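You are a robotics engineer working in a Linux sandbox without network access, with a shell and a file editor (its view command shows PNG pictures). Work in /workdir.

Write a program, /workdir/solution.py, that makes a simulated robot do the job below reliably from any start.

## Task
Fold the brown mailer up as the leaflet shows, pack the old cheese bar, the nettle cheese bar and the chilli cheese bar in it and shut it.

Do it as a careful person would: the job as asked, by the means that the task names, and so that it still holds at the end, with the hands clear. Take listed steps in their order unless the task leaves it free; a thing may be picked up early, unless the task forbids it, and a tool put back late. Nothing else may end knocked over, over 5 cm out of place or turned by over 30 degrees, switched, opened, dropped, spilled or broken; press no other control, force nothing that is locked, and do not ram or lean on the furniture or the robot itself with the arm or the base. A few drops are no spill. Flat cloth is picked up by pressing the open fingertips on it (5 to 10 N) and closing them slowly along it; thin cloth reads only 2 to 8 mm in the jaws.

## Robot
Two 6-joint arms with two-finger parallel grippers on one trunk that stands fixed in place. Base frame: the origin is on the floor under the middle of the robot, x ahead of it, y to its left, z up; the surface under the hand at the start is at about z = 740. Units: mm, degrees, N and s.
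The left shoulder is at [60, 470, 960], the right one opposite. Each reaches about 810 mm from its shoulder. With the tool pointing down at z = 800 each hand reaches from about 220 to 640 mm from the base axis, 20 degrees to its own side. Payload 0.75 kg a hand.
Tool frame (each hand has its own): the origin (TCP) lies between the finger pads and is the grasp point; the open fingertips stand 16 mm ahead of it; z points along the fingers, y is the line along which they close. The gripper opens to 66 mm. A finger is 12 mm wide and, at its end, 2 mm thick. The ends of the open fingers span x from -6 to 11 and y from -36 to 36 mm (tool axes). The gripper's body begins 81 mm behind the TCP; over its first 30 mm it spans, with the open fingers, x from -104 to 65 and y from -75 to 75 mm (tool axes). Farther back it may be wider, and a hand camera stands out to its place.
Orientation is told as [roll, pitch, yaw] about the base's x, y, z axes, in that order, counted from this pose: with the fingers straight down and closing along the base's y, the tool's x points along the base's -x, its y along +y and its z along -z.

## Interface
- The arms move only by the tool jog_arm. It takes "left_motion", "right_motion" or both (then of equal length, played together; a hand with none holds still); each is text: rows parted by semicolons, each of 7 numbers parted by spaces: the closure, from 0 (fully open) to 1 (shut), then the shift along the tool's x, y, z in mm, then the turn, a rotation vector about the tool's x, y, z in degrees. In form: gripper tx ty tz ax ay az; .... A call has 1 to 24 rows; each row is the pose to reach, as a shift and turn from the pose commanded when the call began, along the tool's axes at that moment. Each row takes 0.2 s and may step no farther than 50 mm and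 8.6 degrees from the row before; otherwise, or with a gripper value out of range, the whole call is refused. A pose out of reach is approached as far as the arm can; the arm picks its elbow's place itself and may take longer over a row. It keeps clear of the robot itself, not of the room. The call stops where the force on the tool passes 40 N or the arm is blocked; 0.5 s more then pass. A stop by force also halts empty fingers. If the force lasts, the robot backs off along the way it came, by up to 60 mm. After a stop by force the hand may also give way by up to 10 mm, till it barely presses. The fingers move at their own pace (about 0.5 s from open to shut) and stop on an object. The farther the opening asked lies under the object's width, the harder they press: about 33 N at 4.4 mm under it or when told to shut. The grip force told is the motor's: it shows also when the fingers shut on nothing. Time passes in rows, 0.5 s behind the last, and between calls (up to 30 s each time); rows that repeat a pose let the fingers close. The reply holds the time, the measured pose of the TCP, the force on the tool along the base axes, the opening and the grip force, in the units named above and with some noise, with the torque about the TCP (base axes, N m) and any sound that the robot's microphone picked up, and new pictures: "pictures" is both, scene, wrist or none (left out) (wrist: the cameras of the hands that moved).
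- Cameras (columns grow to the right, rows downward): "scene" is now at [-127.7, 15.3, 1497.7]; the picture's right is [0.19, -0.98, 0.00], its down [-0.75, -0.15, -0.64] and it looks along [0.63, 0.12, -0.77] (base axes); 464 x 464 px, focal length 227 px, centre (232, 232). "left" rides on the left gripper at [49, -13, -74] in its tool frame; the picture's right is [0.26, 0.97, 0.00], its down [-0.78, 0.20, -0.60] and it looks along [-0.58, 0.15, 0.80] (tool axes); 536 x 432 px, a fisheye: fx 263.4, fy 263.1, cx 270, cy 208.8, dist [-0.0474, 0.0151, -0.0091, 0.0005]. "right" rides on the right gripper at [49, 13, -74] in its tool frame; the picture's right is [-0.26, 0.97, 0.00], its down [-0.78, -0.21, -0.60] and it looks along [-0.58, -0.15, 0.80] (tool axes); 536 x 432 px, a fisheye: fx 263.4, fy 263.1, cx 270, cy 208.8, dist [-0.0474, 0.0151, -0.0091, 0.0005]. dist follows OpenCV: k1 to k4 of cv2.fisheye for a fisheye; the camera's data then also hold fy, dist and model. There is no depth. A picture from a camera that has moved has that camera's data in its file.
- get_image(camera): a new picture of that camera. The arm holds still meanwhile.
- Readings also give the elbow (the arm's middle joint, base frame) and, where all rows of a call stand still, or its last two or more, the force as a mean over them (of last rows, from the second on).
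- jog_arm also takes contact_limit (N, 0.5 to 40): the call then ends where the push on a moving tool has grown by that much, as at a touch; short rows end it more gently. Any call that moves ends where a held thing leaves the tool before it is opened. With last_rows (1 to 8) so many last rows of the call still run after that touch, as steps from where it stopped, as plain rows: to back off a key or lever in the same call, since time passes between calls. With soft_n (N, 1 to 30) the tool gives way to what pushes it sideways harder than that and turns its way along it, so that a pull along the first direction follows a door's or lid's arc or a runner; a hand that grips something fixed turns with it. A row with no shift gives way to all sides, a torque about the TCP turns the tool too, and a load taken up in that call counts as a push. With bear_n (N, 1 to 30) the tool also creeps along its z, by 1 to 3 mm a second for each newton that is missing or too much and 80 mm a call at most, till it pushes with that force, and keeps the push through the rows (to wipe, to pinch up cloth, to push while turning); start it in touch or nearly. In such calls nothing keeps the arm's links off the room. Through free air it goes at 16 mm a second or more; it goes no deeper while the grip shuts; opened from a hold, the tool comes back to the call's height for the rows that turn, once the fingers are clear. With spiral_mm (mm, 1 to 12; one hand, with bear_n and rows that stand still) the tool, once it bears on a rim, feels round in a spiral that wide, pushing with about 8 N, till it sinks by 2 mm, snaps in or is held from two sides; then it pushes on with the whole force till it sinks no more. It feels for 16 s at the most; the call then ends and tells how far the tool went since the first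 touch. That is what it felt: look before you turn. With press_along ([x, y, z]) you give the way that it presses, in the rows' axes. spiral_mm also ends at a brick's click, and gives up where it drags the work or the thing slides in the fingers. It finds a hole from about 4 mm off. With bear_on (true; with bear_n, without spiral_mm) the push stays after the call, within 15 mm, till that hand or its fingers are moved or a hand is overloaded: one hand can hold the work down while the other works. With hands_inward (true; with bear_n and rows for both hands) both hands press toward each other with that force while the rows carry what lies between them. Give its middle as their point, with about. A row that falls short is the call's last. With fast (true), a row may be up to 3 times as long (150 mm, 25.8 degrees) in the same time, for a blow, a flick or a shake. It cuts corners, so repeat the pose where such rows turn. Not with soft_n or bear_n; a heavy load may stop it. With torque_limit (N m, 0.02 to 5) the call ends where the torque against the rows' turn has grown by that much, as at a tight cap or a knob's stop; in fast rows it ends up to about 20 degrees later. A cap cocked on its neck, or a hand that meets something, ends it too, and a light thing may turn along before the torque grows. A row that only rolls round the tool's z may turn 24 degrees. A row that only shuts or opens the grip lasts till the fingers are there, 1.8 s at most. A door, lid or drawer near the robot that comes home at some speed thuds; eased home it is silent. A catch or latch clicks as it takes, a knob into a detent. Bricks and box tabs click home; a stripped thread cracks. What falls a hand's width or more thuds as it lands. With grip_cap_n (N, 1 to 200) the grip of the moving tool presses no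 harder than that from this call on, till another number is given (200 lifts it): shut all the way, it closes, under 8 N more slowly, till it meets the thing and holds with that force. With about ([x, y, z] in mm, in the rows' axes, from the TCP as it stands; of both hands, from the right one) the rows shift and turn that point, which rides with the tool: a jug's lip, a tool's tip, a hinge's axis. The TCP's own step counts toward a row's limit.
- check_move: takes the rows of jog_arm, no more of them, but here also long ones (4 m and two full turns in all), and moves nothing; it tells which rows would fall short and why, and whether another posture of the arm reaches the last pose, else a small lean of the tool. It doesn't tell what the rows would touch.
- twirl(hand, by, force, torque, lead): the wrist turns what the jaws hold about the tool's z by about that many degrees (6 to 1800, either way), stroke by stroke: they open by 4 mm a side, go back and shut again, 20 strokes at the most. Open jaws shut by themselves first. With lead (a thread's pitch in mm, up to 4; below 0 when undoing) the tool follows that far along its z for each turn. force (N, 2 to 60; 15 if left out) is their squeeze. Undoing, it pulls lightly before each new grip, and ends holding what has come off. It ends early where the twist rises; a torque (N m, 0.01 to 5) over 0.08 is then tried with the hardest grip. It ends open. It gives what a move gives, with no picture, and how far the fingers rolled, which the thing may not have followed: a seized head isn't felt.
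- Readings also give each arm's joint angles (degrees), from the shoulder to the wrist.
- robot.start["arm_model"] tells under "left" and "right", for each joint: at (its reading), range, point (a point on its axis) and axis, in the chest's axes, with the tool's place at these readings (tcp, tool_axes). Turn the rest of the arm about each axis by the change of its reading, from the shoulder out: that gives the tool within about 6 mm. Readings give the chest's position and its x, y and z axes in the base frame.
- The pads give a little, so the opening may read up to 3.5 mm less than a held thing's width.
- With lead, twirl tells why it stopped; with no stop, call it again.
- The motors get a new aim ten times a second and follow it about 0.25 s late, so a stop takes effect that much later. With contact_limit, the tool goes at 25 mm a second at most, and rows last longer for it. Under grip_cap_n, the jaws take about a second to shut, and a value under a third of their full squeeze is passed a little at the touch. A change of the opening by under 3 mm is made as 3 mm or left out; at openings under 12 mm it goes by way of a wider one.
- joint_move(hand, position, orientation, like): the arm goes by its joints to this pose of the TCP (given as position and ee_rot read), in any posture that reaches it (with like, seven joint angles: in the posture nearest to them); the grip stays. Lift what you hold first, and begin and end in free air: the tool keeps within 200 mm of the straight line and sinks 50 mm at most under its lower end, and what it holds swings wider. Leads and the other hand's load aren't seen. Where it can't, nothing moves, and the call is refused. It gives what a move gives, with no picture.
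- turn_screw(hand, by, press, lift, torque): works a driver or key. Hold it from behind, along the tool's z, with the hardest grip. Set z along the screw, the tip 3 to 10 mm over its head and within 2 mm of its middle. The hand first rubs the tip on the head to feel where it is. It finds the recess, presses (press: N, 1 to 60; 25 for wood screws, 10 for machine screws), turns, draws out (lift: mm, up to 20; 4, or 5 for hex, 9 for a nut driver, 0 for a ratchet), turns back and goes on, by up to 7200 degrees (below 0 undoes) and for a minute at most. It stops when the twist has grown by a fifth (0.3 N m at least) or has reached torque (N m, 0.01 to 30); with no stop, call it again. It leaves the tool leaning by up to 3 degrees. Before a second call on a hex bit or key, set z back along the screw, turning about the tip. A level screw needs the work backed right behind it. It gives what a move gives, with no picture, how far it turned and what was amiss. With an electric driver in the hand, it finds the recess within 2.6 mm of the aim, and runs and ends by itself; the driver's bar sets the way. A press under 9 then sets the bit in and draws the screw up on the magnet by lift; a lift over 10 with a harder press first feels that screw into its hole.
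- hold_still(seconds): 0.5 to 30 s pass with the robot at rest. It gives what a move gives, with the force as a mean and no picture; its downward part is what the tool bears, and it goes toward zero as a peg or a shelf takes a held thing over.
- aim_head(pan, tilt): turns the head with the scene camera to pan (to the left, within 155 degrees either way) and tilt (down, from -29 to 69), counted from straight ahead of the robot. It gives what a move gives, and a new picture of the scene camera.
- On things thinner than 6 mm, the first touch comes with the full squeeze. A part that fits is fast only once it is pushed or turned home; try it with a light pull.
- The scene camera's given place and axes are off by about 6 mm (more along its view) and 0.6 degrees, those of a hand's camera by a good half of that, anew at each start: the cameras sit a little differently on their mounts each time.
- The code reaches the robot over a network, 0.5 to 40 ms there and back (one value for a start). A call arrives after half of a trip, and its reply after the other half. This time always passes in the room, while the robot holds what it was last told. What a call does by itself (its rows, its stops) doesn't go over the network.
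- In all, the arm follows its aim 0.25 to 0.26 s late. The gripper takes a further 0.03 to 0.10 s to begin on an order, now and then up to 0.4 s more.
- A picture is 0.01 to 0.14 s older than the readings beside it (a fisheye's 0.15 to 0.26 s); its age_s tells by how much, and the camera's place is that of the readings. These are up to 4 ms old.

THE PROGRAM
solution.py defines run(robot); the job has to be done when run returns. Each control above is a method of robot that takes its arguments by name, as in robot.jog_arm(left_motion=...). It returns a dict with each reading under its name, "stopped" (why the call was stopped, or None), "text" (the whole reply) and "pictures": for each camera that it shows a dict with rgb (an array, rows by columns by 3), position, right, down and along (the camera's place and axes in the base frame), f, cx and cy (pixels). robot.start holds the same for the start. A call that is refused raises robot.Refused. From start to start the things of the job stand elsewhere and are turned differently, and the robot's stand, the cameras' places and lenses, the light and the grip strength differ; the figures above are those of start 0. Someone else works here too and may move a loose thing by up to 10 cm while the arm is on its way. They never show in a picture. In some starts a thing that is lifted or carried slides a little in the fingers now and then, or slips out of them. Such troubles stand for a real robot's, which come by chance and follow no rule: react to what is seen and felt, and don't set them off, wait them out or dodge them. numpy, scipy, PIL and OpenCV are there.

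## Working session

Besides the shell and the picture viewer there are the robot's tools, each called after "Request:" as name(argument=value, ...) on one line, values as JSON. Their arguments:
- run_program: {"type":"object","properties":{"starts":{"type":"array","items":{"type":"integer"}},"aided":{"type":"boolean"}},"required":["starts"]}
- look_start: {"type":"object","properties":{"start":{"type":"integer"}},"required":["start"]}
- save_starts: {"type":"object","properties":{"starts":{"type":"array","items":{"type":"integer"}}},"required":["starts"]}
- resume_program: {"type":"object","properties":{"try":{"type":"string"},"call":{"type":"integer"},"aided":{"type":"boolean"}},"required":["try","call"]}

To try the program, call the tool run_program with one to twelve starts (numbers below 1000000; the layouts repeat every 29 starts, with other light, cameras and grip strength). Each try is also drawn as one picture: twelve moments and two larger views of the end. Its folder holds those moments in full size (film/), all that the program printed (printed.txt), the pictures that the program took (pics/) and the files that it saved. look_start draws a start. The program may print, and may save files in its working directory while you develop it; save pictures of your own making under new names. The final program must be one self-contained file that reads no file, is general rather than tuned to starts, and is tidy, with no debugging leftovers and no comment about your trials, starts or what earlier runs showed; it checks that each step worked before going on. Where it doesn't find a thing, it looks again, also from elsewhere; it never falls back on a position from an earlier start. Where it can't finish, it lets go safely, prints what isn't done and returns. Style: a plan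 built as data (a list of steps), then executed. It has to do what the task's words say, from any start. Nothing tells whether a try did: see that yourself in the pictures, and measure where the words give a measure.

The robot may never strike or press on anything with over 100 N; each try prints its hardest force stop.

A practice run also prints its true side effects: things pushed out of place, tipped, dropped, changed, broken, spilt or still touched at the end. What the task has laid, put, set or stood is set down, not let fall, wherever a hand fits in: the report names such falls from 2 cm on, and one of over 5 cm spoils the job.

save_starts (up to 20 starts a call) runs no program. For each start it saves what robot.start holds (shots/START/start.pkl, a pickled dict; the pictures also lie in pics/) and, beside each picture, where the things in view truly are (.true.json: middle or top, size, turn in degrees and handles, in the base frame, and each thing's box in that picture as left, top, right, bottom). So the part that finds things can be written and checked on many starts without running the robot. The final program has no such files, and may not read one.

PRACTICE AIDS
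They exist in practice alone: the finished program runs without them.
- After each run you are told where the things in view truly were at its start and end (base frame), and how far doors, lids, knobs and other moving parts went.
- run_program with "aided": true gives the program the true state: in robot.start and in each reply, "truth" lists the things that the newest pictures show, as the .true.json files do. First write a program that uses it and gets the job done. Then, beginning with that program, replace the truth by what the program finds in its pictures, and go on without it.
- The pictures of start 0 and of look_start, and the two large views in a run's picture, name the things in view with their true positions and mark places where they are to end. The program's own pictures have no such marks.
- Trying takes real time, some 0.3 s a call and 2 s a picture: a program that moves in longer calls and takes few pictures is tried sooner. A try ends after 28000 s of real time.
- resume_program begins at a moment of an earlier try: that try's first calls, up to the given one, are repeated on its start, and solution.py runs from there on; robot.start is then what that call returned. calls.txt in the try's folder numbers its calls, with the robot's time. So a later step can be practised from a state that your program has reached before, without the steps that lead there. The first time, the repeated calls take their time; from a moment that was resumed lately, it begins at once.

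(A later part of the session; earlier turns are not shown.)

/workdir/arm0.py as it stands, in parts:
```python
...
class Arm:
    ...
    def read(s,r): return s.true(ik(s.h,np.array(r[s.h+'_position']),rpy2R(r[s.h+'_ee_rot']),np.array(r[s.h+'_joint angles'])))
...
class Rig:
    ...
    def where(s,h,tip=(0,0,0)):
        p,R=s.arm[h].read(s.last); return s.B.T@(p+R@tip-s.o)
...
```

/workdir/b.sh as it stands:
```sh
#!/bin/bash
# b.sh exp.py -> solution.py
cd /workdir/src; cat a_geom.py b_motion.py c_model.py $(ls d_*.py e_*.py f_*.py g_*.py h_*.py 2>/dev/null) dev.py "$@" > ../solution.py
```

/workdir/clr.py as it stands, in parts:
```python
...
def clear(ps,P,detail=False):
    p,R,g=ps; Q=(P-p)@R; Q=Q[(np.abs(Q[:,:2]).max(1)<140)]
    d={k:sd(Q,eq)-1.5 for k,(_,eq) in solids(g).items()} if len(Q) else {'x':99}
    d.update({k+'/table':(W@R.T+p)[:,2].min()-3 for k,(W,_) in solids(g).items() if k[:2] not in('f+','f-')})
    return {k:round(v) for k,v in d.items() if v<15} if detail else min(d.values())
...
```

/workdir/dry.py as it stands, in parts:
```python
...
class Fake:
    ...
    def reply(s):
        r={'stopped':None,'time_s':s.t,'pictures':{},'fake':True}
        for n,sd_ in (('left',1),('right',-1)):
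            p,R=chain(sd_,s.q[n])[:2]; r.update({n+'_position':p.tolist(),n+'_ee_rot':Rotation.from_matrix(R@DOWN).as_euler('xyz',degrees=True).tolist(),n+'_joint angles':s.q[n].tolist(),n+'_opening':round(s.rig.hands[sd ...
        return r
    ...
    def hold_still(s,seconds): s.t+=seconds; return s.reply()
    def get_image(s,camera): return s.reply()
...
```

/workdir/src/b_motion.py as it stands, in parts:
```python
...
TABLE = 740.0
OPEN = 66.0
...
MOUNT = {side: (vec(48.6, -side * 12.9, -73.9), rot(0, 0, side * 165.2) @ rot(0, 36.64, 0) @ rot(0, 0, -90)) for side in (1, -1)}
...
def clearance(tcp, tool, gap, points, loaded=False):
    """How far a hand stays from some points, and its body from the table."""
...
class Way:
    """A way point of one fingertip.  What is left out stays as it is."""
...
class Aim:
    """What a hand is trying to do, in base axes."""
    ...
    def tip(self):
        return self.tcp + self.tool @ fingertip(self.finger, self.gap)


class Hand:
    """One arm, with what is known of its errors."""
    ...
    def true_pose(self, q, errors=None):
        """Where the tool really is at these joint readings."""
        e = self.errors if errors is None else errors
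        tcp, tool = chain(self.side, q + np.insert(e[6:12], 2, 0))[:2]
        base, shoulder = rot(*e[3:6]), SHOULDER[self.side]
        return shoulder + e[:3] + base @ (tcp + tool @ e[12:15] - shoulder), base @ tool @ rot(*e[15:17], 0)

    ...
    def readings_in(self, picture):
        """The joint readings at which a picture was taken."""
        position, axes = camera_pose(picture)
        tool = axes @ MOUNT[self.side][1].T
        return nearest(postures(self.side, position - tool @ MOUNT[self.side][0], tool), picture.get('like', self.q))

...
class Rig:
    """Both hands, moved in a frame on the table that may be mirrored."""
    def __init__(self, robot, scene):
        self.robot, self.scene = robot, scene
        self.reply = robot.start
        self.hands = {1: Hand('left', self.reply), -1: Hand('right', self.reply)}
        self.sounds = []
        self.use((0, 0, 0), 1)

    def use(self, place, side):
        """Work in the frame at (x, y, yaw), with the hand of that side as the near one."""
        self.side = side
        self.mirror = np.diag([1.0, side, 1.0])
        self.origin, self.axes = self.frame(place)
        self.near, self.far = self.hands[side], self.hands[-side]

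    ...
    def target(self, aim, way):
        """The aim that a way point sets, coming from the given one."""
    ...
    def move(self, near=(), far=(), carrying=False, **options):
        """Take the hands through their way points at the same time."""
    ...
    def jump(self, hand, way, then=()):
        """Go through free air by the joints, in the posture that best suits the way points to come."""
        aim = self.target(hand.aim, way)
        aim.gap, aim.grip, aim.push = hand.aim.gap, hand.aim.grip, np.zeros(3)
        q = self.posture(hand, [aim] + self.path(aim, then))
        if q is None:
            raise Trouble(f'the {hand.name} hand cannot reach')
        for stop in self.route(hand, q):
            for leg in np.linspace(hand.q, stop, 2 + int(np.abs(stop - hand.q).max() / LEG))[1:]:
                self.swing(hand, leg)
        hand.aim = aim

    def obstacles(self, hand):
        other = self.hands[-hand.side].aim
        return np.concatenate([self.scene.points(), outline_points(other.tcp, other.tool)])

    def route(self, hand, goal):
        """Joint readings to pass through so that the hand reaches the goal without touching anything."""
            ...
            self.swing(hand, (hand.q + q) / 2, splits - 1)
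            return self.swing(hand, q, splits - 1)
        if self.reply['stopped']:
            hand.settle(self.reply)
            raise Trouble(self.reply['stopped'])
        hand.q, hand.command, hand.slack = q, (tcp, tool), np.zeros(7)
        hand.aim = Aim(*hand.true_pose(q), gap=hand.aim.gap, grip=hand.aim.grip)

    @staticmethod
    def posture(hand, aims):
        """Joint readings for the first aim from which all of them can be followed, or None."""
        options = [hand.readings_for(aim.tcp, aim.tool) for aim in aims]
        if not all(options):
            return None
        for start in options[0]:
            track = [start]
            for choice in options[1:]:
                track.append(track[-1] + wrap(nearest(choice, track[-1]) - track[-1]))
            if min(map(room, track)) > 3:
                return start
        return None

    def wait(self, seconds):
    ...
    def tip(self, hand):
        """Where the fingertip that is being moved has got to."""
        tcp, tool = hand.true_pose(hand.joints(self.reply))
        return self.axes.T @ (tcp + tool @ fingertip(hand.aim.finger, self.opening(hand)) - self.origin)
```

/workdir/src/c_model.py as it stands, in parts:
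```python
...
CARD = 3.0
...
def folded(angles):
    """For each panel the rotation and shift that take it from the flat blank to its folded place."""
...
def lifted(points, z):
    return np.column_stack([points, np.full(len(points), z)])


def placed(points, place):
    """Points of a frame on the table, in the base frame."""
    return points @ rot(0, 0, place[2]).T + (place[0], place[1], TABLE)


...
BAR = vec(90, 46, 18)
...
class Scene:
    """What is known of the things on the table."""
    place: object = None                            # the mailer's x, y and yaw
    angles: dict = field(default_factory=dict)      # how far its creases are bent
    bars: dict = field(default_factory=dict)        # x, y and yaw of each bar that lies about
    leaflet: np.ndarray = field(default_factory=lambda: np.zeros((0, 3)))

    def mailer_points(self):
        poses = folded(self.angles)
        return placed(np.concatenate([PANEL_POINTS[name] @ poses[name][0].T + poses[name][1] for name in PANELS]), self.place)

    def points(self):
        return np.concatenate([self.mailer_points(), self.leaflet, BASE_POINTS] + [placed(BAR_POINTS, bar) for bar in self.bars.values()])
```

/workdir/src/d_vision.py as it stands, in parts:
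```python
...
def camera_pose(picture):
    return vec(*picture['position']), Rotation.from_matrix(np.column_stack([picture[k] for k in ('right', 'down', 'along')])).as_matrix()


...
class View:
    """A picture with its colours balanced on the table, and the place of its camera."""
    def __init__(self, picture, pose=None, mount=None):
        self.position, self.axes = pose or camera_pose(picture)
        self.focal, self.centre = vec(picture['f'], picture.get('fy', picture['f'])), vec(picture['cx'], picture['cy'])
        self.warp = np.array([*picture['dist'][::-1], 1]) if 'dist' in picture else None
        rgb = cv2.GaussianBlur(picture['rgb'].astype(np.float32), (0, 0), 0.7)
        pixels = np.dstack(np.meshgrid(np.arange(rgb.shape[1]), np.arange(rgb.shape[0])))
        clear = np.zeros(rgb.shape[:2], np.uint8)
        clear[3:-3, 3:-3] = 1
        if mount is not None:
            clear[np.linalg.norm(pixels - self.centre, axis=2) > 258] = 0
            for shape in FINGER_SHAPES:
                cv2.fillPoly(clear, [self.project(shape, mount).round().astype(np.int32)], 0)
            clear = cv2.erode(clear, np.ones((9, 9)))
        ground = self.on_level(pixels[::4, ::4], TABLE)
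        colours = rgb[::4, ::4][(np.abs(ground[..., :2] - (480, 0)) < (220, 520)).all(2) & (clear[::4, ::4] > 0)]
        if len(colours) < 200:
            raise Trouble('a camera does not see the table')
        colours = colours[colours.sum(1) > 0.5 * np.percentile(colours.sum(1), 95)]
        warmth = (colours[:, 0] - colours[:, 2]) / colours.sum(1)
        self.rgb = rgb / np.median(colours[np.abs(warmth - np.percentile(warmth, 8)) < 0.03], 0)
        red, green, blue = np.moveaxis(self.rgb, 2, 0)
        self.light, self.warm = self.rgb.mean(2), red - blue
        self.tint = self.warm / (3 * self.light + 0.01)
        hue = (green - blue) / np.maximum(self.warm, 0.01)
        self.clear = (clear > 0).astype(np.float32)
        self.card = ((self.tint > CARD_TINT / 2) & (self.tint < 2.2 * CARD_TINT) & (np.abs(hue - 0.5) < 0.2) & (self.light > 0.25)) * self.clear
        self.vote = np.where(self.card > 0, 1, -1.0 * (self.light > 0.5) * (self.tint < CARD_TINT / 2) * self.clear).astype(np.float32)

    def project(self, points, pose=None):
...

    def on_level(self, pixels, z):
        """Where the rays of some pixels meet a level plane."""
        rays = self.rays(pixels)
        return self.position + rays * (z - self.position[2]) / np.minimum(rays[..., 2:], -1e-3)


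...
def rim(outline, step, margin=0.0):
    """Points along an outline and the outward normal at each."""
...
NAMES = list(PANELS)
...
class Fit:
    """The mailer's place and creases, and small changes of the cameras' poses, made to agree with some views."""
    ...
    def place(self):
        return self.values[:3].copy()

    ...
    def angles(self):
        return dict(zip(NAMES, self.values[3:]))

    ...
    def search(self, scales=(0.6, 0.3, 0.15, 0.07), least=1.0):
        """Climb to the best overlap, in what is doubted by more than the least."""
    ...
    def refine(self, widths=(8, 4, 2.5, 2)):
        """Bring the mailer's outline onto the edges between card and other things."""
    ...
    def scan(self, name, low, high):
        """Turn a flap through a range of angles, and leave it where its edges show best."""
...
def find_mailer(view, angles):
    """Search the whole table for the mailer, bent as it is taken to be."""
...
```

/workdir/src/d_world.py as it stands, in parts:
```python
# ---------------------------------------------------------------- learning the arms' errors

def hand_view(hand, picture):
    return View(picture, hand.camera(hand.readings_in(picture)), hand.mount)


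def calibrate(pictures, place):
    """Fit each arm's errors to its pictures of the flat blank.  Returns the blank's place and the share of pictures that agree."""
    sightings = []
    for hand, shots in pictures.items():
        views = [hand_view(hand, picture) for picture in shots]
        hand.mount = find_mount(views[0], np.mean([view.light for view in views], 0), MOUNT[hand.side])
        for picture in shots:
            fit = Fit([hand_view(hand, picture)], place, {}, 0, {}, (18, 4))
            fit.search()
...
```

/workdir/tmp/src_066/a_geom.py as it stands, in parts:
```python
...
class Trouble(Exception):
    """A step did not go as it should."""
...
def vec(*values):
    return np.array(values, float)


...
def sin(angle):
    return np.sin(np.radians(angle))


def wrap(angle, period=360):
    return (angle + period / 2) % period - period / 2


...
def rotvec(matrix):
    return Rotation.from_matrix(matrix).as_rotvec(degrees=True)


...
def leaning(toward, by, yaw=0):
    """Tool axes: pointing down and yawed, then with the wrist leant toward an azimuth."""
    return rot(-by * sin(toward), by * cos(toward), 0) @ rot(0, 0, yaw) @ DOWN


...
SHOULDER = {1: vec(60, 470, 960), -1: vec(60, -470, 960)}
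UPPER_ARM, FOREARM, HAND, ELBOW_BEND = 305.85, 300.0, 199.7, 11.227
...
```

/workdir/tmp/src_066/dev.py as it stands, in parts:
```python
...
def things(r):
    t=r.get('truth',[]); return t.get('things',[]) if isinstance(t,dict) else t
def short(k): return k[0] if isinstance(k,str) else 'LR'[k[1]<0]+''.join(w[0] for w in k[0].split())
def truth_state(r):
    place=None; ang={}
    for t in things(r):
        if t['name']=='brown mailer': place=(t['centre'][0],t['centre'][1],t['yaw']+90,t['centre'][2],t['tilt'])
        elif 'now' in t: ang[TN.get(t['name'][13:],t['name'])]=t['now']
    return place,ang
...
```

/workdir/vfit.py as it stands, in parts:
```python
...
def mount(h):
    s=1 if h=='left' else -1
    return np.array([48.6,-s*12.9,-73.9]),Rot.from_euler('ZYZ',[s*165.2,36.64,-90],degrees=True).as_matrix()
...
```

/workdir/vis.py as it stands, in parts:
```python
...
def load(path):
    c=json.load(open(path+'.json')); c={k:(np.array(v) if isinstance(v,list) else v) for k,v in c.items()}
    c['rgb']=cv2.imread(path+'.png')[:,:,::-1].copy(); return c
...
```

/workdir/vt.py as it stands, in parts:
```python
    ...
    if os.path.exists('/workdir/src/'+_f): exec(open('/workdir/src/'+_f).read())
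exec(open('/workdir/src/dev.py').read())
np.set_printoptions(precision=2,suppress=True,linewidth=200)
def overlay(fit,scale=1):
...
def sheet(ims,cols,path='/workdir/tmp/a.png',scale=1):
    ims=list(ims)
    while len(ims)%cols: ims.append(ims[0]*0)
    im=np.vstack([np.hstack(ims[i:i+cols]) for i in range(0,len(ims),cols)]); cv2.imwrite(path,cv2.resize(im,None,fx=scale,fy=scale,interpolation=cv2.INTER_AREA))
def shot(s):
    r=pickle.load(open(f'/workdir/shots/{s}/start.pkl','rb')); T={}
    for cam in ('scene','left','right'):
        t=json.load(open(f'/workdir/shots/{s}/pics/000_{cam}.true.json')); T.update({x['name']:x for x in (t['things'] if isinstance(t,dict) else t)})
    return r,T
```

View /workdir/tmp/a.png

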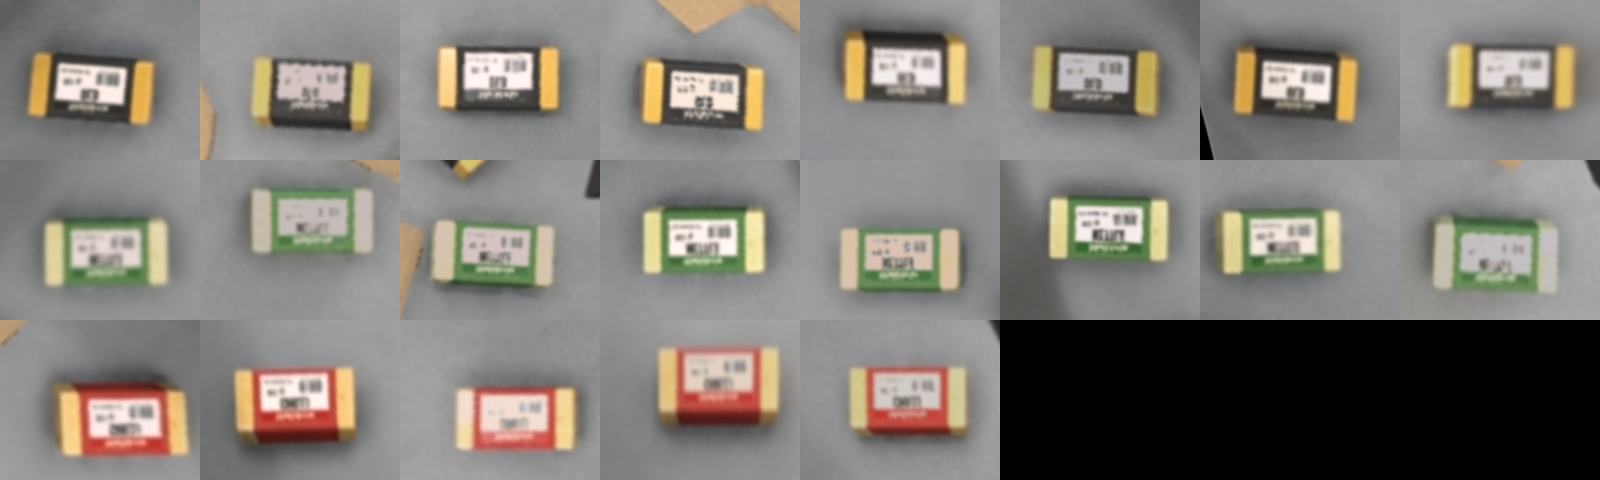

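```bash
cd /workdir; python3 - <<'E'
s=open('/workdir/src/d_vision.py').read()
s=s.replace("(np.abs(hue - 0.5) < 0.2)","(np.abs(hue - 0.57) < 0.28)")
s=s.replace('''    def on_level(self''','''    def from_above(self, image, place, length, width, step, z=0):
        """A part of an image as it would look from straight above, with rows along the x of a frame on the table."""
        x, y = np.meshgrid(np.arange(-length / 2, length / 2, step), np.arange(-width / 2, width / 2, step), indexing='ij')
        points = placed(np.dstack([x, y, np.full(x.shape, z)]), place)
        return points, cv2.remap(image, self.project(points).astype(np.float32), None, cv2.INTER_LINEAR)

    def on_level(self''')
s+='''# ---------------------------------------------------------------- finding the other things

BAR_COLOURS = {'old': ((0.3, 0.3, 0.28), (1.5, 1.2, 0.55)),       # sleeve and cheese, against the table's grey
               'nettle': ((0.55, 0.88, 0.45), (1.4, 1.4, 1.05)),
               'chilli': ((1.25, 0.42, 0.36), (1.5, 1.3, 0.8))}
CONTRASTS = np.array([(0.25, 0.25, 0.25), (1.5, -1.5, 0), (0, 1.2, -1.2)], np.float32).T


def bar_pattern(name, step, label):
    """How a bar looks from above, with its label shifted to one side, or hidden."""
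    x, y = np.meshgrid(np.arange(-54, 54.1), np.arange(-33, 33.1), indexing='ij')
    image = np.full((*x.shape, 3), 0.9, np.float32)
    image[(np.abs(x) <= BAR[0] / 2) & (np.abs(y) <= BAR[1] / 2)] = BAR_COLOURS[name][1]
    image[(np.abs(x) <= 32) & (np.abs(y) <= BAR[1] / 2)] = BAR_COLOURS[name][0]
    if label is not None:
        image[(np.abs(x) <= 25) & (np.abs(y - label) <= 15)] = 1.25
    return cv2.GaussianBlur(image, (0, 0), step)[::step, ::step] @ CONTRASTS


def find_bar(view, name, middle, size, step, yaws, z=BAR[2] - 2):
    """The best match for a bar in a square around a point: how good it is, and the bar's place."""
    patterns, best = [bar_pattern(name, step, label) for label in (-4, 4, None)], (0, None)
    image = np.where(view.clear[..., None] > 0, view.rgb, 0.9).astype(np.float32) @ CONTRASTS
    for yaw in yaws:
        points, patch = view.from_above(image, (*middle[:2], yaw), size + 108, size + 66, step, z)
        ripple = np.random.default_rng(0).normal(0, 0.05, patch.shape).astype(np.float32)     # keeps plain areas from matching
        match = np.max([cv2.matchTemplate(patch + ripple, pattern, cv2.TM_CCOEFF_NORMED) for pattern in patterns], 0)
        row, column = np.unravel_index(match.argmax(), match.shape)
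        best = max(best, (match[row, column], vec(*points[row + 54 // step, column + 33 // step, :2], yaw)), key=lambda rated: rated[0])
    return best


def find_leaflet(view):
    """Points on an upright wall over the leaflet's foot."""
    points, light = view.from_above(view.light, (760, 0, 0), 420, 1100, 3)
    white = (light > min(1.2, (1 + np.percentile(light, 96)) / 2)) & (view.from_above(view.card, (760, 0, 0), 420, 1100, 3)[1] < 0.3)
    _, labels, stats, _ = cv2.connectedComponentsWithStats(cv2.dilate(white.astype(np.uint8), np.ones((3, 3))))
    if len(stats) < 2 or stats[1:, cv2.CC_STAT_AREA].max() < 1500:
        return np.zeros((0, 3))
    hull = cv2.convexHull(points[labels == 1 + stats[1:, cv2.CC_STAT_AREA].argmax()][:, :2].astype(np.float32))[:, 0]
    front = rim(hull, 10)
    foot = front[0][(front[1][:, 0] < -0.8) & (front[0][:, 0] < hull[:, 0].min() + 90)]
    return np.concatenate([lifted(foot + (z / 8, 0), TABLE + z) for z in range(0, 281, 14)])


'''
open('/workdir/src/d_vision.py','w').write(s)
E
cat > tmp/t5.py <<'E'
exec(open('/workdir/vt.py').read())
for s in range(29):
    r,T=shot(s); v=View(r['pictures']['scene']); t=time.time(); line='%2d'%s
    m=T['brown mailer']; off=find_mailer(v,{})[:2]-m['centre'][:2]
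    for n in BAR_COLOURS:
        q,p=find_bar(v,n,(450,0),1150,3,range(0,180,15)); b=T[n+' cheese bar']
        line+=' | %.2f %4.0f %4.0f %4.0f'%(q,*(p[:2]-b['centre'][:2]-off),wrap(p[2]-b['yaw'],180))
    L=find_leaflet(v); L=L[L[:,2]==TABLE]
    print(line,'%.1fs'%(time.time()-t),'leaflet x %.0f..%.0f y %.0f..%.0f'%(L[:,0].min(),L[:,0].max(),L[:,1].min(),L[:,1].max()) if len(L) else None)
E
python3 tmp/t5.py
```

```text
 0 | 0.70   -3    5    5 | 0.66   -4   -3    4 | 0.81    0   -2    0 3.1s leaflet x 655..676 y 132..293
 1 | 0.67    1   -8   -7 | 0.62   -2  -11   -5 | 0.70   -4   -4    0 3.5s leaflet x 736..742 y 62..179
 2 | 0.78    0   -4   -8 | 0.66    4   -2    1 | 0.73   -0   -1    1 3.3s leaflet x 694..703 y 152..404
 3 | 0.75   -7    5    3 | 0.71   -7    4    0 | 0.71    4    1    6 3.5s leaflet x 664..709 y -172..44
 4 | 0.78    1   -3   -5 | 0.53   -2   -4   -1 | 0.81   -3   -2    3 3.9s leaflet x 664..676 y -49..122
 5 | 0.74    0    3    5 | 0.62   -4   -1    5 | 0.72   -1   -3   -1 3.6s leaflet x 649..652 y 18..314
 6 | 0.69   -3   -0    6 | 0.63   -7   -6    0 | 0.60   -7   -4   -2 3.7s leaflet x 730..745 y -40..173
 7 | 0.72    2   -0   -4 | 0.58    6    1    4 | 0.70    7   -2    3 4.2s leaflet x 712..717 y 96..182
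 8 | 0.72   -1    1   -6 | 0.64   -2    2    1 | 0.79    4   -5    3 3.8s leaflet x 697..709 y 76..335
 9 | 0.79   -5    2    0 | 0.51 -180 -103  -22 | 0.78    0    1    4 3.7s leaflet x 637..643 y -301..26
10 | 0.72    2   -2    0 | 0.70    1   -2   -5 | 0.77   -5    5    0 3.6s leaflet x 697..717 y -10..218
11 | 0.50    4   -3    8 | 0.40   -1  -10   -1 | 0.63   -2    1    2 3.4s leaflet x 643..694 y -160..104
12 | 0.77   -3    4   -3 | 0.71   -2    6   -5 | 0.67   -3   -5   -6 3.4s leaflet x 628..634 y -212..-46
13 | 0.65   -7   -0   -2 | 0.67  -12  -18   -4 | 0.66   -8    2    0 3.2s leaflet x 655..670 y 23..170
14 | 0.71   -7   11    8 | 0.69  -12    1   -3 | 0.70   -5  -10    0 3.0s leaflet x 700..724 y 8..185
15 | 0.73    4   -3   -1 | 0.56   -4   -7    7 | 0.59   -8    1    5 3.4s leaflet x 667..676 y 17..170
16 | 0.78   -8   -5   -3 | 0.71    1    3    4 | 0.76    9   -0   -4 3.1s leaflet x 643..658 y -16..167
17 | 0.71   -3    4    7 | 0.60    1   -1   -5 | 0.72   -3   -2    8 3.4s leaflet x 688..688 y 60..215
18 | 0.67   -2   -0    1 | 0.57    3    1   -4 | 0.69   -0   -0    0 4.1s leaflet x 655..658 y -237..38
19 | 0.72    5    2    6 | 0.64    1   -3    2 | 0.78   -4   -3   -1 4.0s leaflet x 754..775 y -109..197
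20 | 0.73    2    3    1 | 0.61    1   -0   -4 | 0.72   -3   -5    2 3.9s leaflet x 661..676 y 40..296
21 | 0.72   -5   -1    4 | 0.60   -2    1   -4 | 0.74    5   -4    2 3.4s leaflet x 664..670 y -33..305
22 | 0.70   -7    0    4 | 0.59   -4    2    3 | 0.68  -12    5   -3 3.7s leaflet x 712..740 y 46..356
23 | 0.72    2   -1    7 | 0.61    4   -4    4 | 0.76   -3    2    6 3.1s leaflet x 682..700 y -22..194
24 | 0.76    4    2    1 | 0.65    6    7    7 | 0.76   -6   -2    6 2.9s leaflet x 679..691 y -170..134
25 | 0.76    1    2   -7 | 0.69    1    7    0 | 0.70   -5   -6    5 3.6s leaflet x 601..650 y -201..182
26 | 0.70    5   -0   -4 | 0.58    9    1   -5 | 0.67   -6   -3   -7 3.8s leaflet x 622..633 y 90..236
27 | 0.53   -7    2    6 | 0.64   -9    2   -6 | 0.70   -1    3    6 3.5s leaflet x 616..650 y -216..92
28 | 0.69    4    7   -6 | 0.67    2    7    1 | 0.67    1   -1   -5 3.2s leaflet x 706..712 y 143..314
```

```bash
cd /workdir; python3 - <<'E'
s=open('src/c_model.py').read()
s=s.replace('''    leaflet: np.ndarray = field(default_factory=lambda: np.zeros((0, 3)))
''','''    packed: list = field(default_factory=list)      # the bars that are in the box
    leaflet: np.ndarray = field(default_factory=lambda: np.zeros((0, 3)))
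    table: np.ndarray = field(default_factory=lambda: np.zeros((0, 3)))     # points that are bare table
''')
s=s.replace('''        poses = folded(self.angles)
        return placed(''','''        if self.place is None:
            return np.zeros((0, 3))
        poses = folded(self.angles)
        return placed(''')
open('src/c_model.py','w').write(s)

s=open('src/d_world.py').read()
s=s.replace("# ---------------------------------------------------------------- learning the arms' errors\n",'''# ---------------------------------------------------------------- looking

HEAD_AIMS = ((0, 55), (18, 60), (-18, 60))
LOOKOUT = Way(at=(-10, 190, 165), turn=leaning(90, 33, 90), finger=0)
CALIBRATION_TURNS = ((90, 45, -60), (90, 45, 0), (180, 18, 0), (90, 52, 50), (90, 30, 90), (150, 15, 120), (180, 15, 180), (110, 40, 170))


def snapshot(rig, hand):
    picture = rig.robot.get_image(camera=hand.name)['pictures'][hand.name]
    return dict(picture, like=hand.q)

''')
s=s.replace("def calibrate(pictures, place):",'''def open_hands(rig):
    if min(hand.aim.grip for hand in rig.hands.values()) < OPEN:
        rig.move([Way(gap=OPEN, time=0.6)], [Way(gap=OPEN, time=0.6)], grip_cap_n=200)


def overview(rig, attempt=0):
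    """Take the hands out of the head's sight, and return its view of the table."""
    for side in (1, -1):
        rig.use((0, 0, 0), side)
        rig.jump(rig.near, Way(at=(300, 450, 250), turn=leaning(90, 10, 90), finger=0))
    pan, tilt = HEAD_AIMS[attempt % len(HEAD_AIMS)]
    picture = rig.robot.aim_head(pan=pan, tilt=tilt)['pictures']['scene']
    position, axes = camera_pose(picture)
    keep('scene', rig, picture)
    return View(picture, (position + axes @ rig.head[0], axes @ rig.head[1]))


def survey(rig, attempt=0):
    """Find the bars that lie about, the leaflet and the bare table."""
    scene, view = rig.scene, overview(rig, attempt)
    scene.leaflet = find_leaflet(view)
    bare = (np.abs(view.tint) < 0.035) & (np.abs(view.light - 0.95) < 0.25)
    points, bare = view.from_above(bare.astype(np.float32), (450, 0, 0), 500, 1300, 6)
    scene.table = points[cv2.erode(bare, np.ones((3, 3))) > 0.9]
    for name in BAR_COLOURS:
        if name not in scene.packed:
            match, place = find_bar(view, name, (450, 0), 1150, 3, range(0, 180, 15))
            scene.bars.pop(name, None)
            if match > 0.5:
                scene.bars[name] = place
    return view


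def look(rig, *bent):
    """See where the mailer is now, and how far its creases are bent; those named may have changed much."""
    scene = rig.scene
    for side in (1, -1):
        rig.use(scene.place, side)
        rig.jump(rig.near, LOOKOUT)
    open_hands(rig)
    pictures = [snapshot(rig, hand) for hand in rig.hands.values()]
    keep('look', rig, pictures, bent)
    fit = track([hand_view(hand, picture) for hand, picture in zip(rig.hands.values(), pictures)], scene, bent)
    scene.place, scene.angles = fit.place, fit.angles
    compare(rig, fit)


def track(views, scene, bent):
    doubts = {name: 4 if abs(scene.angles.get(name, 0)) > 5 else 1 for name in NAMES[1:]}
    doubts.update({name: 20 for name in bent})
    fit = Fit(views, scene.place, scene.angles, 15, doubts, (0.7, 0.2))
    fit.search(least=5)
    fit.refine()
    for name in bent:
        if name[0] in ('front ear', 'back ear', 'wing'):
            fit.scan(name, -20, 125)
    return fit


def learn_arms(rig):
    """Take pictures of the flat blank from many sides, and learn from them where the hands really are."""
    scene, pictures = rig.scene, {hand: [] for hand in rig.hands.values()}
    for side, hand in rig.hands.items():
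        points = rig.obstacles(hand)
        for (toward, lean, yaw) in CALIBRATION_TURNS:
            turn = leaning(toward, lean, yaw)
            for x, y in ((90, 110 * abs(sin(yaw))), (90, 120), (40, 120), (20, 170)):
                rig.use((*placed(vec(x, side * y, 0), scene.place)[:2], 0), side)
                way = Way(at=-turn[:, 2] * (135 + lean / 3), turn=turn, finger=0)
                aim = rig.target(hand.aim, way)
                if rig.posture(hand, [aim]) is not None and rig.stretch(hand, aim) < 585 and clearance(aim.tcp, aim.tool, OPEN, points) > 35:
                    rig.jump(hand, way)
                    pictures[hand].append(snapshot(rig, hand))
                    break
        rig.use((0, 0, 0), side)
        rig.jump(hand, Way(at=(300, 450, 250), turn=leaning(90, 10, 90), finger=0))
    keep('cal', rig, list(pictures.values()))
    scene.place, share = calibrate(pictures, scene.place)
    print('calibrated', share, [len(p) for p in pictures.values()], np.sqrt((LAST ** 2).mean(0)))
    for hand in pictures:
        hand.aim = Aim(*hand.true_pose(hand.q), gap=hand.aim.gap, grip=hand.aim.grip)
    if share < 0.65:
        raise Trouble('the pictures of the blank do not agree')


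def calibrate(pictures, place):''')
open('src/d_world.py','w').write(s)

s=open('src/b_motion.py').read()
s=s.replace('''        self.sounds = []
''','''        self.head = np.zeros(3), np.eye(3)      # how the head's camera sits off its told place
        self.sounds = []
''')
s=s.replace('''    @staticmethod
    def posture(''','''    @staticmethod
    def stretch(hand, aim):
        """How far the wrist is from the shoulder."""
        return np.linalg.norm(aim.tcp - HAND * aim.tool[:, 2] - SHOULDER[hand.side])

    @staticmethod
    def posture(''')
s=s.replace('''            raise Trouble(f'the {hand.name} hand cannot reach')
        for stop in self.route''','''            raise Trouble(f'the {hand.name} hand cannot reach')
        for stop in self.route''')
s=s.replace("        for stop in self.route(hand, q):\n","        for stop in self.route(hand, q) if np.abs(q - hand.q).max() > 0.3 or not hand.placed else ():\n") if False else s
open('src/b_motion.py','w').write(s)

s=open('src/dev.py').read()
s+='''
KEPT=[]
def keep(tag,rig,*data):
    if rig.robot.start.get('fake'): return
    sc=rig.scene; r=rig.robot.hold_still(seconds=.5) if tag!='scene' else rig.reply
    KEPT.append(dict(tag=tag,data=data,truth=things(r),place=sc.place,angles=dict(sc.angles),bars=dict(sc.bars),time=r['time_s'],head=rig.head,
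        cal={h.name:(h.errors,h.mount) for h in rig.hands.values()})); rig.last_truth=r
    pickle.dump(KEPT[-1],open('keep%02d_%s.pkl'%(len(KEPT),tag),'wb'))
def compare(rig,fit):
    p,a=truth_state(getattr(rig,'last_truth',{})); A=fit.angles
    d=' d%.1f,%.1f,%.1f'%tuple(fit.place-p[:3]) if p else ''
    print('%.0f look %.0f,%.0f,%.0f%s m%.2f/%d'%(rig.reply['time_s'],*fit.place,d,fit.match,fit.seen),' '.join('%s=%.0f(%.0f)'%(short(k),A[k],v) for k,v in a.items() if k in A and abs(A[k]-v)>3))
'''
open('src/dev.py','w').write(s)
E
cat > src/x3.py <<'E'
def run(robot):
    rig=Rig(robot,Scene()); sc=rig.scene
    view=survey(rig); sc.place=find_mailer(view,{}); print(sc.place,sc.bars,len(sc.leaflet))
    learn_arms(rig)
    for h in rig.hands.values(): print(h.errors,h.mount[0]-MOUNT[h.side][0])
    look(rig)
    for side in (1,-1):
        rig.use(sc.place,side)
        for turn in (leaning(90,15,90),leaning(90,45,90),leaning(90,45,0)):
            spot=vec(60,70,CARD)
            rig.jump(rig.near,Way(at=spot+(0,0,40),turn=turn,finger=0))
            rig.move([Way(gap=0,time=.6),Way(at=spot+(0,0,8))]); zs=[]
            for dz in (5,2,-1,-4,-8,-14):
                rig.move([Way(at=spot+(0,0,dz),speed=15)]); zs.append(rig.tip(rig.near)[2]-CARD)
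            print(side,np.array(zs)); rig.move([Way(by=(0,0,50))])
        rig.jump(rig.near,LOOKOUT)
E
./b.sh x3.py; cat > tmp/t6.py <<'E'
exec(open('/workdir/vt.py').read())
for s in range(0,29):
    r,T=shot(s); m=T['brown mailer']; rig=Rig(type('R',(),{'start':r}),Scene(vec(*m['centre'][:2],m['yaw']+90))); sc=rig.scene; sc.leaflet=find_leaflet(View(r['pictures']['scene'])); line=''
    for side,hand in rig.hands.items():
        points=sc.points(); line+=' |'
        for (toward,lean,yaw) in CALIBRATION_TURNS:
            turn=leaning(toward,lean,yaw)
            for k,(x,y) in enumerate(((90,110*abs(sin(yaw))),(90,120),(40,120),(20,170))):
                rig.use((*placed(vec(x,side*y,0),sc.place)[:2],0),side); way=Way(at=-turn[:,2]*(135+lean/3),turn=turn,finger=0); aim=rig.target(hand.aim,way); q=rig.posture(hand,[aim])
                if q is not None and rig.stretch(hand,aim)<585 and clearance(aim.tcp,aim.tool,OPEN,points)>35: line+=' %d'%k+('(%d,%d,%d)'%tuple(q[4:]) if s in (0,9) else ''); break
            else: line+=' -'
    print(s,line)
E
python3 tmp/t6.py
```

```text
0  | 0(67,47,-97) 0(69,41,-26) 0(-18,61,71) 0(76,52,-1) 0(41,42,85) 0(171,-43,-1) 0(-15,63,-111) 0(77,19,138) | 0(66,44,-85) 0(67,37,-15) 0(-17,73,71) 0(79,48,8) 0(36,44,97) 0(171,-51,0) 0(-14,75,-111) 0(62,15,160)
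1  | 0 0 0 0 0 0 0 0 | 0 0 1 0 0 2 1 0
2  | 0 0 0 0 0 0 0 0 | 0 0 1 0 0 0 1 0
3  | 0 0 0 0 0 2 1 0 | 0 0 0 0 0 0 0 0
4  | 0 0 1 0 0 0 1 0 | 0 0 0 0 0 0 0 0
5  | 0 0 0 0 0 0 0 0 | 0 0 0 0 0 0 0 0
6  | 0 0 0 0 0 2 0 0 | 0 0 1 0 0 0 1 0
7  | 0 0 0 0 0 0 0 0 | 0 0 1 0 0 0 1 0
8  | 0 0 0 0 0 0 0 0 | 0 0 1 0 0 0 1 0
9  | 0(78,32,-85) 0(65,32,-6) 1(-19,64,80) 0(95,38,3) 0(35,34,112) 0(-11,55,-166) 1(-16,65,-102) 0(39,11,-167) | 0(59,54,-98) 0(70,44,-35) 0(-20,53,73) 0(67,58,0) 0(39,49,77) 0(-5,40,166) 0(-16,55,-109) 0(81,24,126)
10  | 0 0 1 0 0 0 1 0 | 0 0 0 0 0 0 0 0
11  | 0 0 0 0 0 0 0 0 | 0 0 0 0 0 0 0 0
12  | 0 0 1 0 0 0 1 0 | 0 0 0 0 0 1 0 0
13  | 0 0 0 0 0 0 0 0 | 0 0 1 0 0 0 1 0
14  | 0 0 0 0 0 2 0 0 | 0 0 1 0 0 0 1 0
15  | 0 0 0 0 0 0 0 0 | 0 0 0 0 0 0 0 0
16  | 0 0 0 0 0 0 0 0 | 0 0 0 0 0 1 0 0
17  | 0 0 0 0 0 0 0 0 | 0 0 1 0 0 0 1 0
18  | 0 0 1 0 0 2 1 0 | 0 0 0 0 0 0 0 0
19  | 0 0 0 0 0 0 0 0 | 0 0 1 0 0 1 1 0
20  | 0 0 0 0 0 0 0 0 | 0 0 0 0 0 0 0 0
21  | 0 0 0 0 0 0 0 0 | 0 0 0 0 0 0 0 0
22  | 0 0 0 0 0 0 0 0 | 0 0 1 0 0 2 1 0
23  | 0 0 1 0 0 2 1 0 | 0 0 0 0 0 0 0 0
24  | 0 0 1 0 0 2 1 0 | 0 0 0 0 0 0 0 0
25  | 0 0 1 0 0 2 1 0 | 0 0 0 0 0 0 0 0
26  | 0 0 0 0 0 0 0 0 | 0 0 1 0 0 0 1 0
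27  | 0 0 1 0 0 0 1 0 | 0 0 0 0 0 0 0 0
28  | 0 0 0 0 0 0 0 0 | 0 0 0 0 0 0 0 0
```

```bash
cd /workdir; sed -i 's/^CALIBRATION_TURNS = .*/CALIBRATION_TURNS = ((100, 42, 150), (115, 20, 90), (90, 33, 90), (180, 18, 0), (90, 52, 50), (90, 45, 0), (90, 45, -60), (180, 15, 180))/' src/d_world.py; python3 tmp/t6.py | sed -n '1p;10p'; ./b.sh x3.py; python3 -c "exec(open('solution.py').read())"
```

```text
0  | 0(75,33,112) 0(13,35,120) 0(47,42,78) 0(-18,61,71) 0(76,52,-1) 0(69,41,-26) 0(67,47,-97) 0(-15,63,-111) | 0(71,28,125) 0(10,40,127) 0(42,43,90) 0(-17,73,71) 0(79,48,8) 0(67,37,-15) 0(66,44,-85) 0(-14,75,-111)
9  | 0(74,19,133) 0(1,39,149) 0(43,32,103) 1(-19,64,80) 0(95,38,3) 0(65,32,-6) 0(78,32,-85) 1(-16,65,-102) | 0(70,39,107) 0(19,38,104) 0(44,50,71) 0(-20,53,73) 0(67,58,0) 0(70,44,-35) 0(59,54,-98) 0(-16,55,-109)
```

Request:
run_program(starts=[7], aided=true)

```text
start 7: the program crashed; ended at 61 s after 60 calls; force stops 0; side effects: none; picture: runs/067_start7/film.png
truly, at the start (base frame, mm): brown mailer middle [374.0, 99.0, 741.0], turned -116.0 degrees; old cheese bar middle [374.0, 410.0, 749.0], turned 154.0 degrees; brown mailer inside top [378.0, 97.0, 743.0], turned -116.0 degrees; nettle cheese bar middle [506.0, 431.0, 749.0], turned 176.0 degrees; chilli cheese bar middle [487.0, -292.0, 749.0], turned 177.0 degrees; brown mailer right outer wall middle [316.0, -20.0, 741.0], turned to -0.0 degrees (shut 90.0, open 0.0); brown mailer right back ear middle [397.0, -52.0, 741.0], turned to 0.0 degrees (shut 90.0, open 0.0); brown mailer right wall top middle [302.0, -50.0, 741.0], turned to 0.0 degrees (shut 90.0, open 0.0); brown mailer right inner wall middle [287.0, -79.0, 741.0], turned to 0.0 degrees (shut 90.0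, open 0.0); brown mailer left inner wall middle [461.0, 277.0, 741.0], turned to 0.0 degrees (shut 90.0, open 0.0); brown mailer right front ear middle [241.0, 24.0, 741.0], turned to -0.0 degrees (shut 90.0, open 0.0); brown mailer back wall middle [454.0, 60.0, 741.0], turned to -0.0 degrees (shut 90.0, open 0.0); brown mailer right lid wing middle [483.0, -80.0, 741.0], turned to 0.0 degrees (shut 90.0, open 0.0); brown mailer left wall top middle [447.0, 248.0, 741.0], turned to 0.0 degrees (shut 90.0, open 0.0); brown mailer left outer wall middle [432.0, 219.0, 741.0], turned to -0.0 degrees (shut 90.0, open 0.0); brown mailer front wall middle [295.0, 138.0, 741.0], turned to 0.0 degrees (shut 90.0, open 0.0)
truly, at the end (base frame, mm): brown mailer middle [374.0, 99.0, 741.0], turned -116.0 degrees; old cheese bar middle [374.0, 410.0, 749.0], turned 154.0 degrees; brown mailer inside top [378.0, 97.0, 743.0], turned -116.0 degrees; nettle cheese bar middle [506.0, 431.0, 749.0], turned 176.0 degrees; chilli cheese bar middle [487.0, -292.0, 749.0], turned 177.0 degrees; brown mailer left front ear middle [351.0, 251.0, 741.0], turned to -0.0 degrees (shut 90.0, open 0.0); brown mailer left inner wall middle [461.0, 277.0, 741.0], turned to 0.0 degrees (shut 90.0, open 0.0); brown mailer left wall top middle [447.0, 248.0, 741.0], turned to 0.0 degrees (shut 90.0, open 0.0); brown mailer left outer wall middle [432.0, 219.0, 741.0], turned to -0.0 degrees (shut 90.0, open 0.0); brown mailer front wall middle [295.0, 138.0, 741.0], turned to 0.0 degrees (shut 90.0, open 0.0); brown mailer left back ear middle [508.0, 174.0, 741.0], turned to 0.0 degrees (shut 90.0, open 0.0)
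truly, parts that move: brown mailer right outer wall turns from 90 (shut) to 0 (open) degrees: -0 at the start, -0 to -0 on the way, -0 at the end; brown mailer right back ear turns from 90 (shut) to 0 (open) degrees: 0 at the start, 0 to 0 on the way, 0 at the end; brown mailer right wall top turns from 90 (shut) to 0 (open) degrees: 0 at the start, 0 to 0 on the way, 0 at the end; brown mailer right inner wall turns from 90 (shut) to 0 (open) degrees: 0 at the start, 0 to 0 on the way, 0 at the end; brown mailer left inner wall turns from 90 (shut) to 0 (open) degrees: 0 at the start, 0 to 0 on the way, 0 at the end; brown mailer right front ear turns from 90 (shut) to 0 (open) degrees: -0 at the start, -0 to -0 on the way, -0 at the end; brown mailer back wall turns from 90 (shut) to 0 (open) degrees: -0 at the start, -0 to -0 on the way, -0 at the end; brown mailer right lid wing turns from 90 (shut) to 0 (open) degrees: 0 at the start, 0 to 0 on the way, 0 at the end
[378.2  99.2 -26. ] {'old': array([376.4, 408.5, 150. ]), 'nettle': array([514., 433.,   0.]), 'chilli': array([ 496., -293.,    0.])} 882
calibrated 0.4375 [8, 8] [2.3 4.1 2.8 2.4 4.  8.1]
Traceback (most recent call last):
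  File "solution.py", line 1517, in run
    learn_arms(rig)
    ~~~~~~~~~~^^^^^
  File "solution.py", line 1026, in learn_arms
    raise Trouble('the pictures of the blank do not agree')
<run_path>.Trouble: the pictures of the blank do not agree
```

```bash
cd /workdir; ls runs/067_start7; cat >> vt.py <<'E'
def kept(run,tag=''):
    import glob
    return [pickle.load(open(f,'rb')) for f in sorted(glob.glob(f'/workdir/runs/{run}*/keep*{tag}*.pkl'))]
def hands_of(k=None):
    r=shot(0)[0]; H=[Hand(n,r) for n in ('left','right')]
    if k:
        for h in H: h.errors,h.mount=k['cal'][h.name]
    return H
E
cat > tmp/t7.py <<'E'
exec(open('/workdir/vt.py').read())
k=kept(sys.argv[1],'cal')[0]; H=hands_of(); P=dict(zip(H,k['data'][0])); ims=[]
p,ok=calibrate(P,k['place']); print(p,ok); print(LAST)
for h in H:
    print(h.errors,h.mount[0]-MOUNT[h.side][0],rotvec(MOUNT[h.side][1].T@h.mount[1]))
    for pic in P[h]:
        f=Fit([hand_view(h,pic)],p,{},0,{},(18,4)); f.search(); f.refine((10,6,3,2)); print('%.2f %d'%(f.match,f.seen),f.values[-6:],pic['age_s'],h.readings_in(pic)-pic['like']); ims+=overlay(f)
sheet(ims,4,scale=.75)
E
python3 tmp/t7.py 067
```

```text
calls.txt
film
film.png
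keep01_scene.pkl
keep02_cal.pkl
pics
printed.txt
solution.py
[373.27 103.01 -25.74] 0.4375
[[ -3.09   6.53   8.06   0.23 -11.59 -21.31]
 [  0.01  -5.82   2.59  -0.58   0.55   0.21]
 [  1.82   2.27  -2.     2.79  -2.32  -7.42]
 [ -1.23  -0.47  -0.2    2.57   1.28   0.18]
 [ -0.39  -0.84  -1.04   0.72  -2.86 -15.77]
 [ -1.83   1.55   0.92  -3.54   5.81   0.08]
 [  1.76  -2.68   0.01  -2.72  -0.96  -0.62]
 [  3.16   0.44  -0.33  -1.05  -0.42   3.41]
 [  0.46  -9.98   0.62  -0.93  -2.5   12.24]
 [  0.16   1.41   2.11   2.22   0.54  -0.02]
 [  4.25  -2.51  -3.87  -2.89  -2.05   4.24]
 [ -0.29  -0.65  -3.79   0.5    0.19  -0.4 ]
 [ -2.19   3.54  -3.24  -0.79  -6.24   6.  ]
 [ -3.73  -0.33   0.2    6.09   5.11  -8.7 ]
 [  4.03   7.12   1.     0.82  -0.29  -0.87]
 [  0.03  -0.26  -0.51   0.26   0.36  -1.09]]
[ 0.12  2.21  3.64  1.32  1.6  -0.11  0.22 -1.08 -0.37 -1.54  0.75  0.72 -0.83  0.11 -0.69  0.12 -0.02] [ 2.52  0.98 -1.73] [ 0.16  0.27 -0.26]
0.94 264 [-2.22  1.73  6.45  0.18 -1.14 -2.58] 0.223 [-0.   -0.97  0.    0.85  0.25 -0.11 -0.29]
0.95 172 [ 0.61 -3.02  1.51 -0.16  0.18  0.03] 0.225 [-0.07 -0.89  0.    0.87  0.51 -0.38 -0.07]
0.93 180 [-0.93 -2.51  0.66  1.03 -0.8  -1.2 ] 0.23 [ 0.21 -0.95  0.    0.59 -0.51 -0.4   0.5 ]
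0.98 259 [-0.08 -1.96 -0.03  0.37  0.21  0.03] 0.205 [ 0.19 -0.85  0.    0.6  -0.03 -0.16  0.35]
0.91 229 [ 1.67 -0.53 -1.1  -0.05 -0.19 -2.03] 0.206 [ 0.03 -0.85  0.   -0.16  0.13  0.18  0.29]
0.96 179 [ 2.32  2.06  1.81 -0.25  1.12  0.02] 0.23 [ 0.1   0.77  0.   -0.3   0.28  0.03  0.51]
0.96 315 [ 1.74 -1.93 -3.54 -0.57 -0.12 -0.09] 0.205 [ 0.23 -0.94  0.    0.6   0.24 -0.5   0.6 ]
0.96 230 [ 1.34  1.26 -0.18 -0.23 -0.09  0.37] 0.232 [ 0.23 -0.88  0.    0.73 -0.03 -0.35  0.36]
[-0.07 -2.26  1.62 -1.18  2.2   0.12  0.24 -0.76 -2.01 -1.5   2.16 -1.11  0.58  0.31  0.03  0.01 -0.26] [-0.64 -3.24  1.3 ] [ 0.19 -0.03  0.08]
0.92 262 [-0.53 -2.89  2.67 -0.45 -0.66  1.54] 0.207 [ 0.08 -0.99  0.    0.89  0.45 -0.06 -0.96]
0.89 148 [ 0.81 -1.96  0.63  0.78  0.16  0.  ] 0.209 [-0.18  0.59  0.    1.05  0.57 -0.78  0.06]
0.88 164 [ 0.26 -0.71 -1.43 -0.19 -0.79  0.7 ] 0.214 [ 0.09 -0.17  0.   -0.19  0.16 -0.04  0.15]
0.94 169 [ 0.82 -1.47 -2.57  0.25  0.12 -0.07] 0.23 [-0.06 -0.8   0.    0.52  0.34 -0.23  0.01]
0.87 265 [-2.11  2.8  -2.02 -0.28 -0.67  0.78] 0.198 [-0.02  0.15  0.   -0.4  -0.07  0.31 -0.07]
0.96 283 [-0.03 -0.82  1.28  0.52  1.07 -1.01] 0.219 [ 0.09 -0.94  0.    0.85  0.58 -0.12  0.13]
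0.91 285 [ 2.34  4.02  0.11  0.12 -0.04 -0.13] 0.198 [ 0.15  0.73  0.   -0.26  0.14  0.14  0.18]
0.94 220 [ 0.23 -0.4  -0.4   0.06  0.07 -0.12] 0.202 [ 0.12 -0.78  0.    0.67 -0.13 -0.29  0.49]
```

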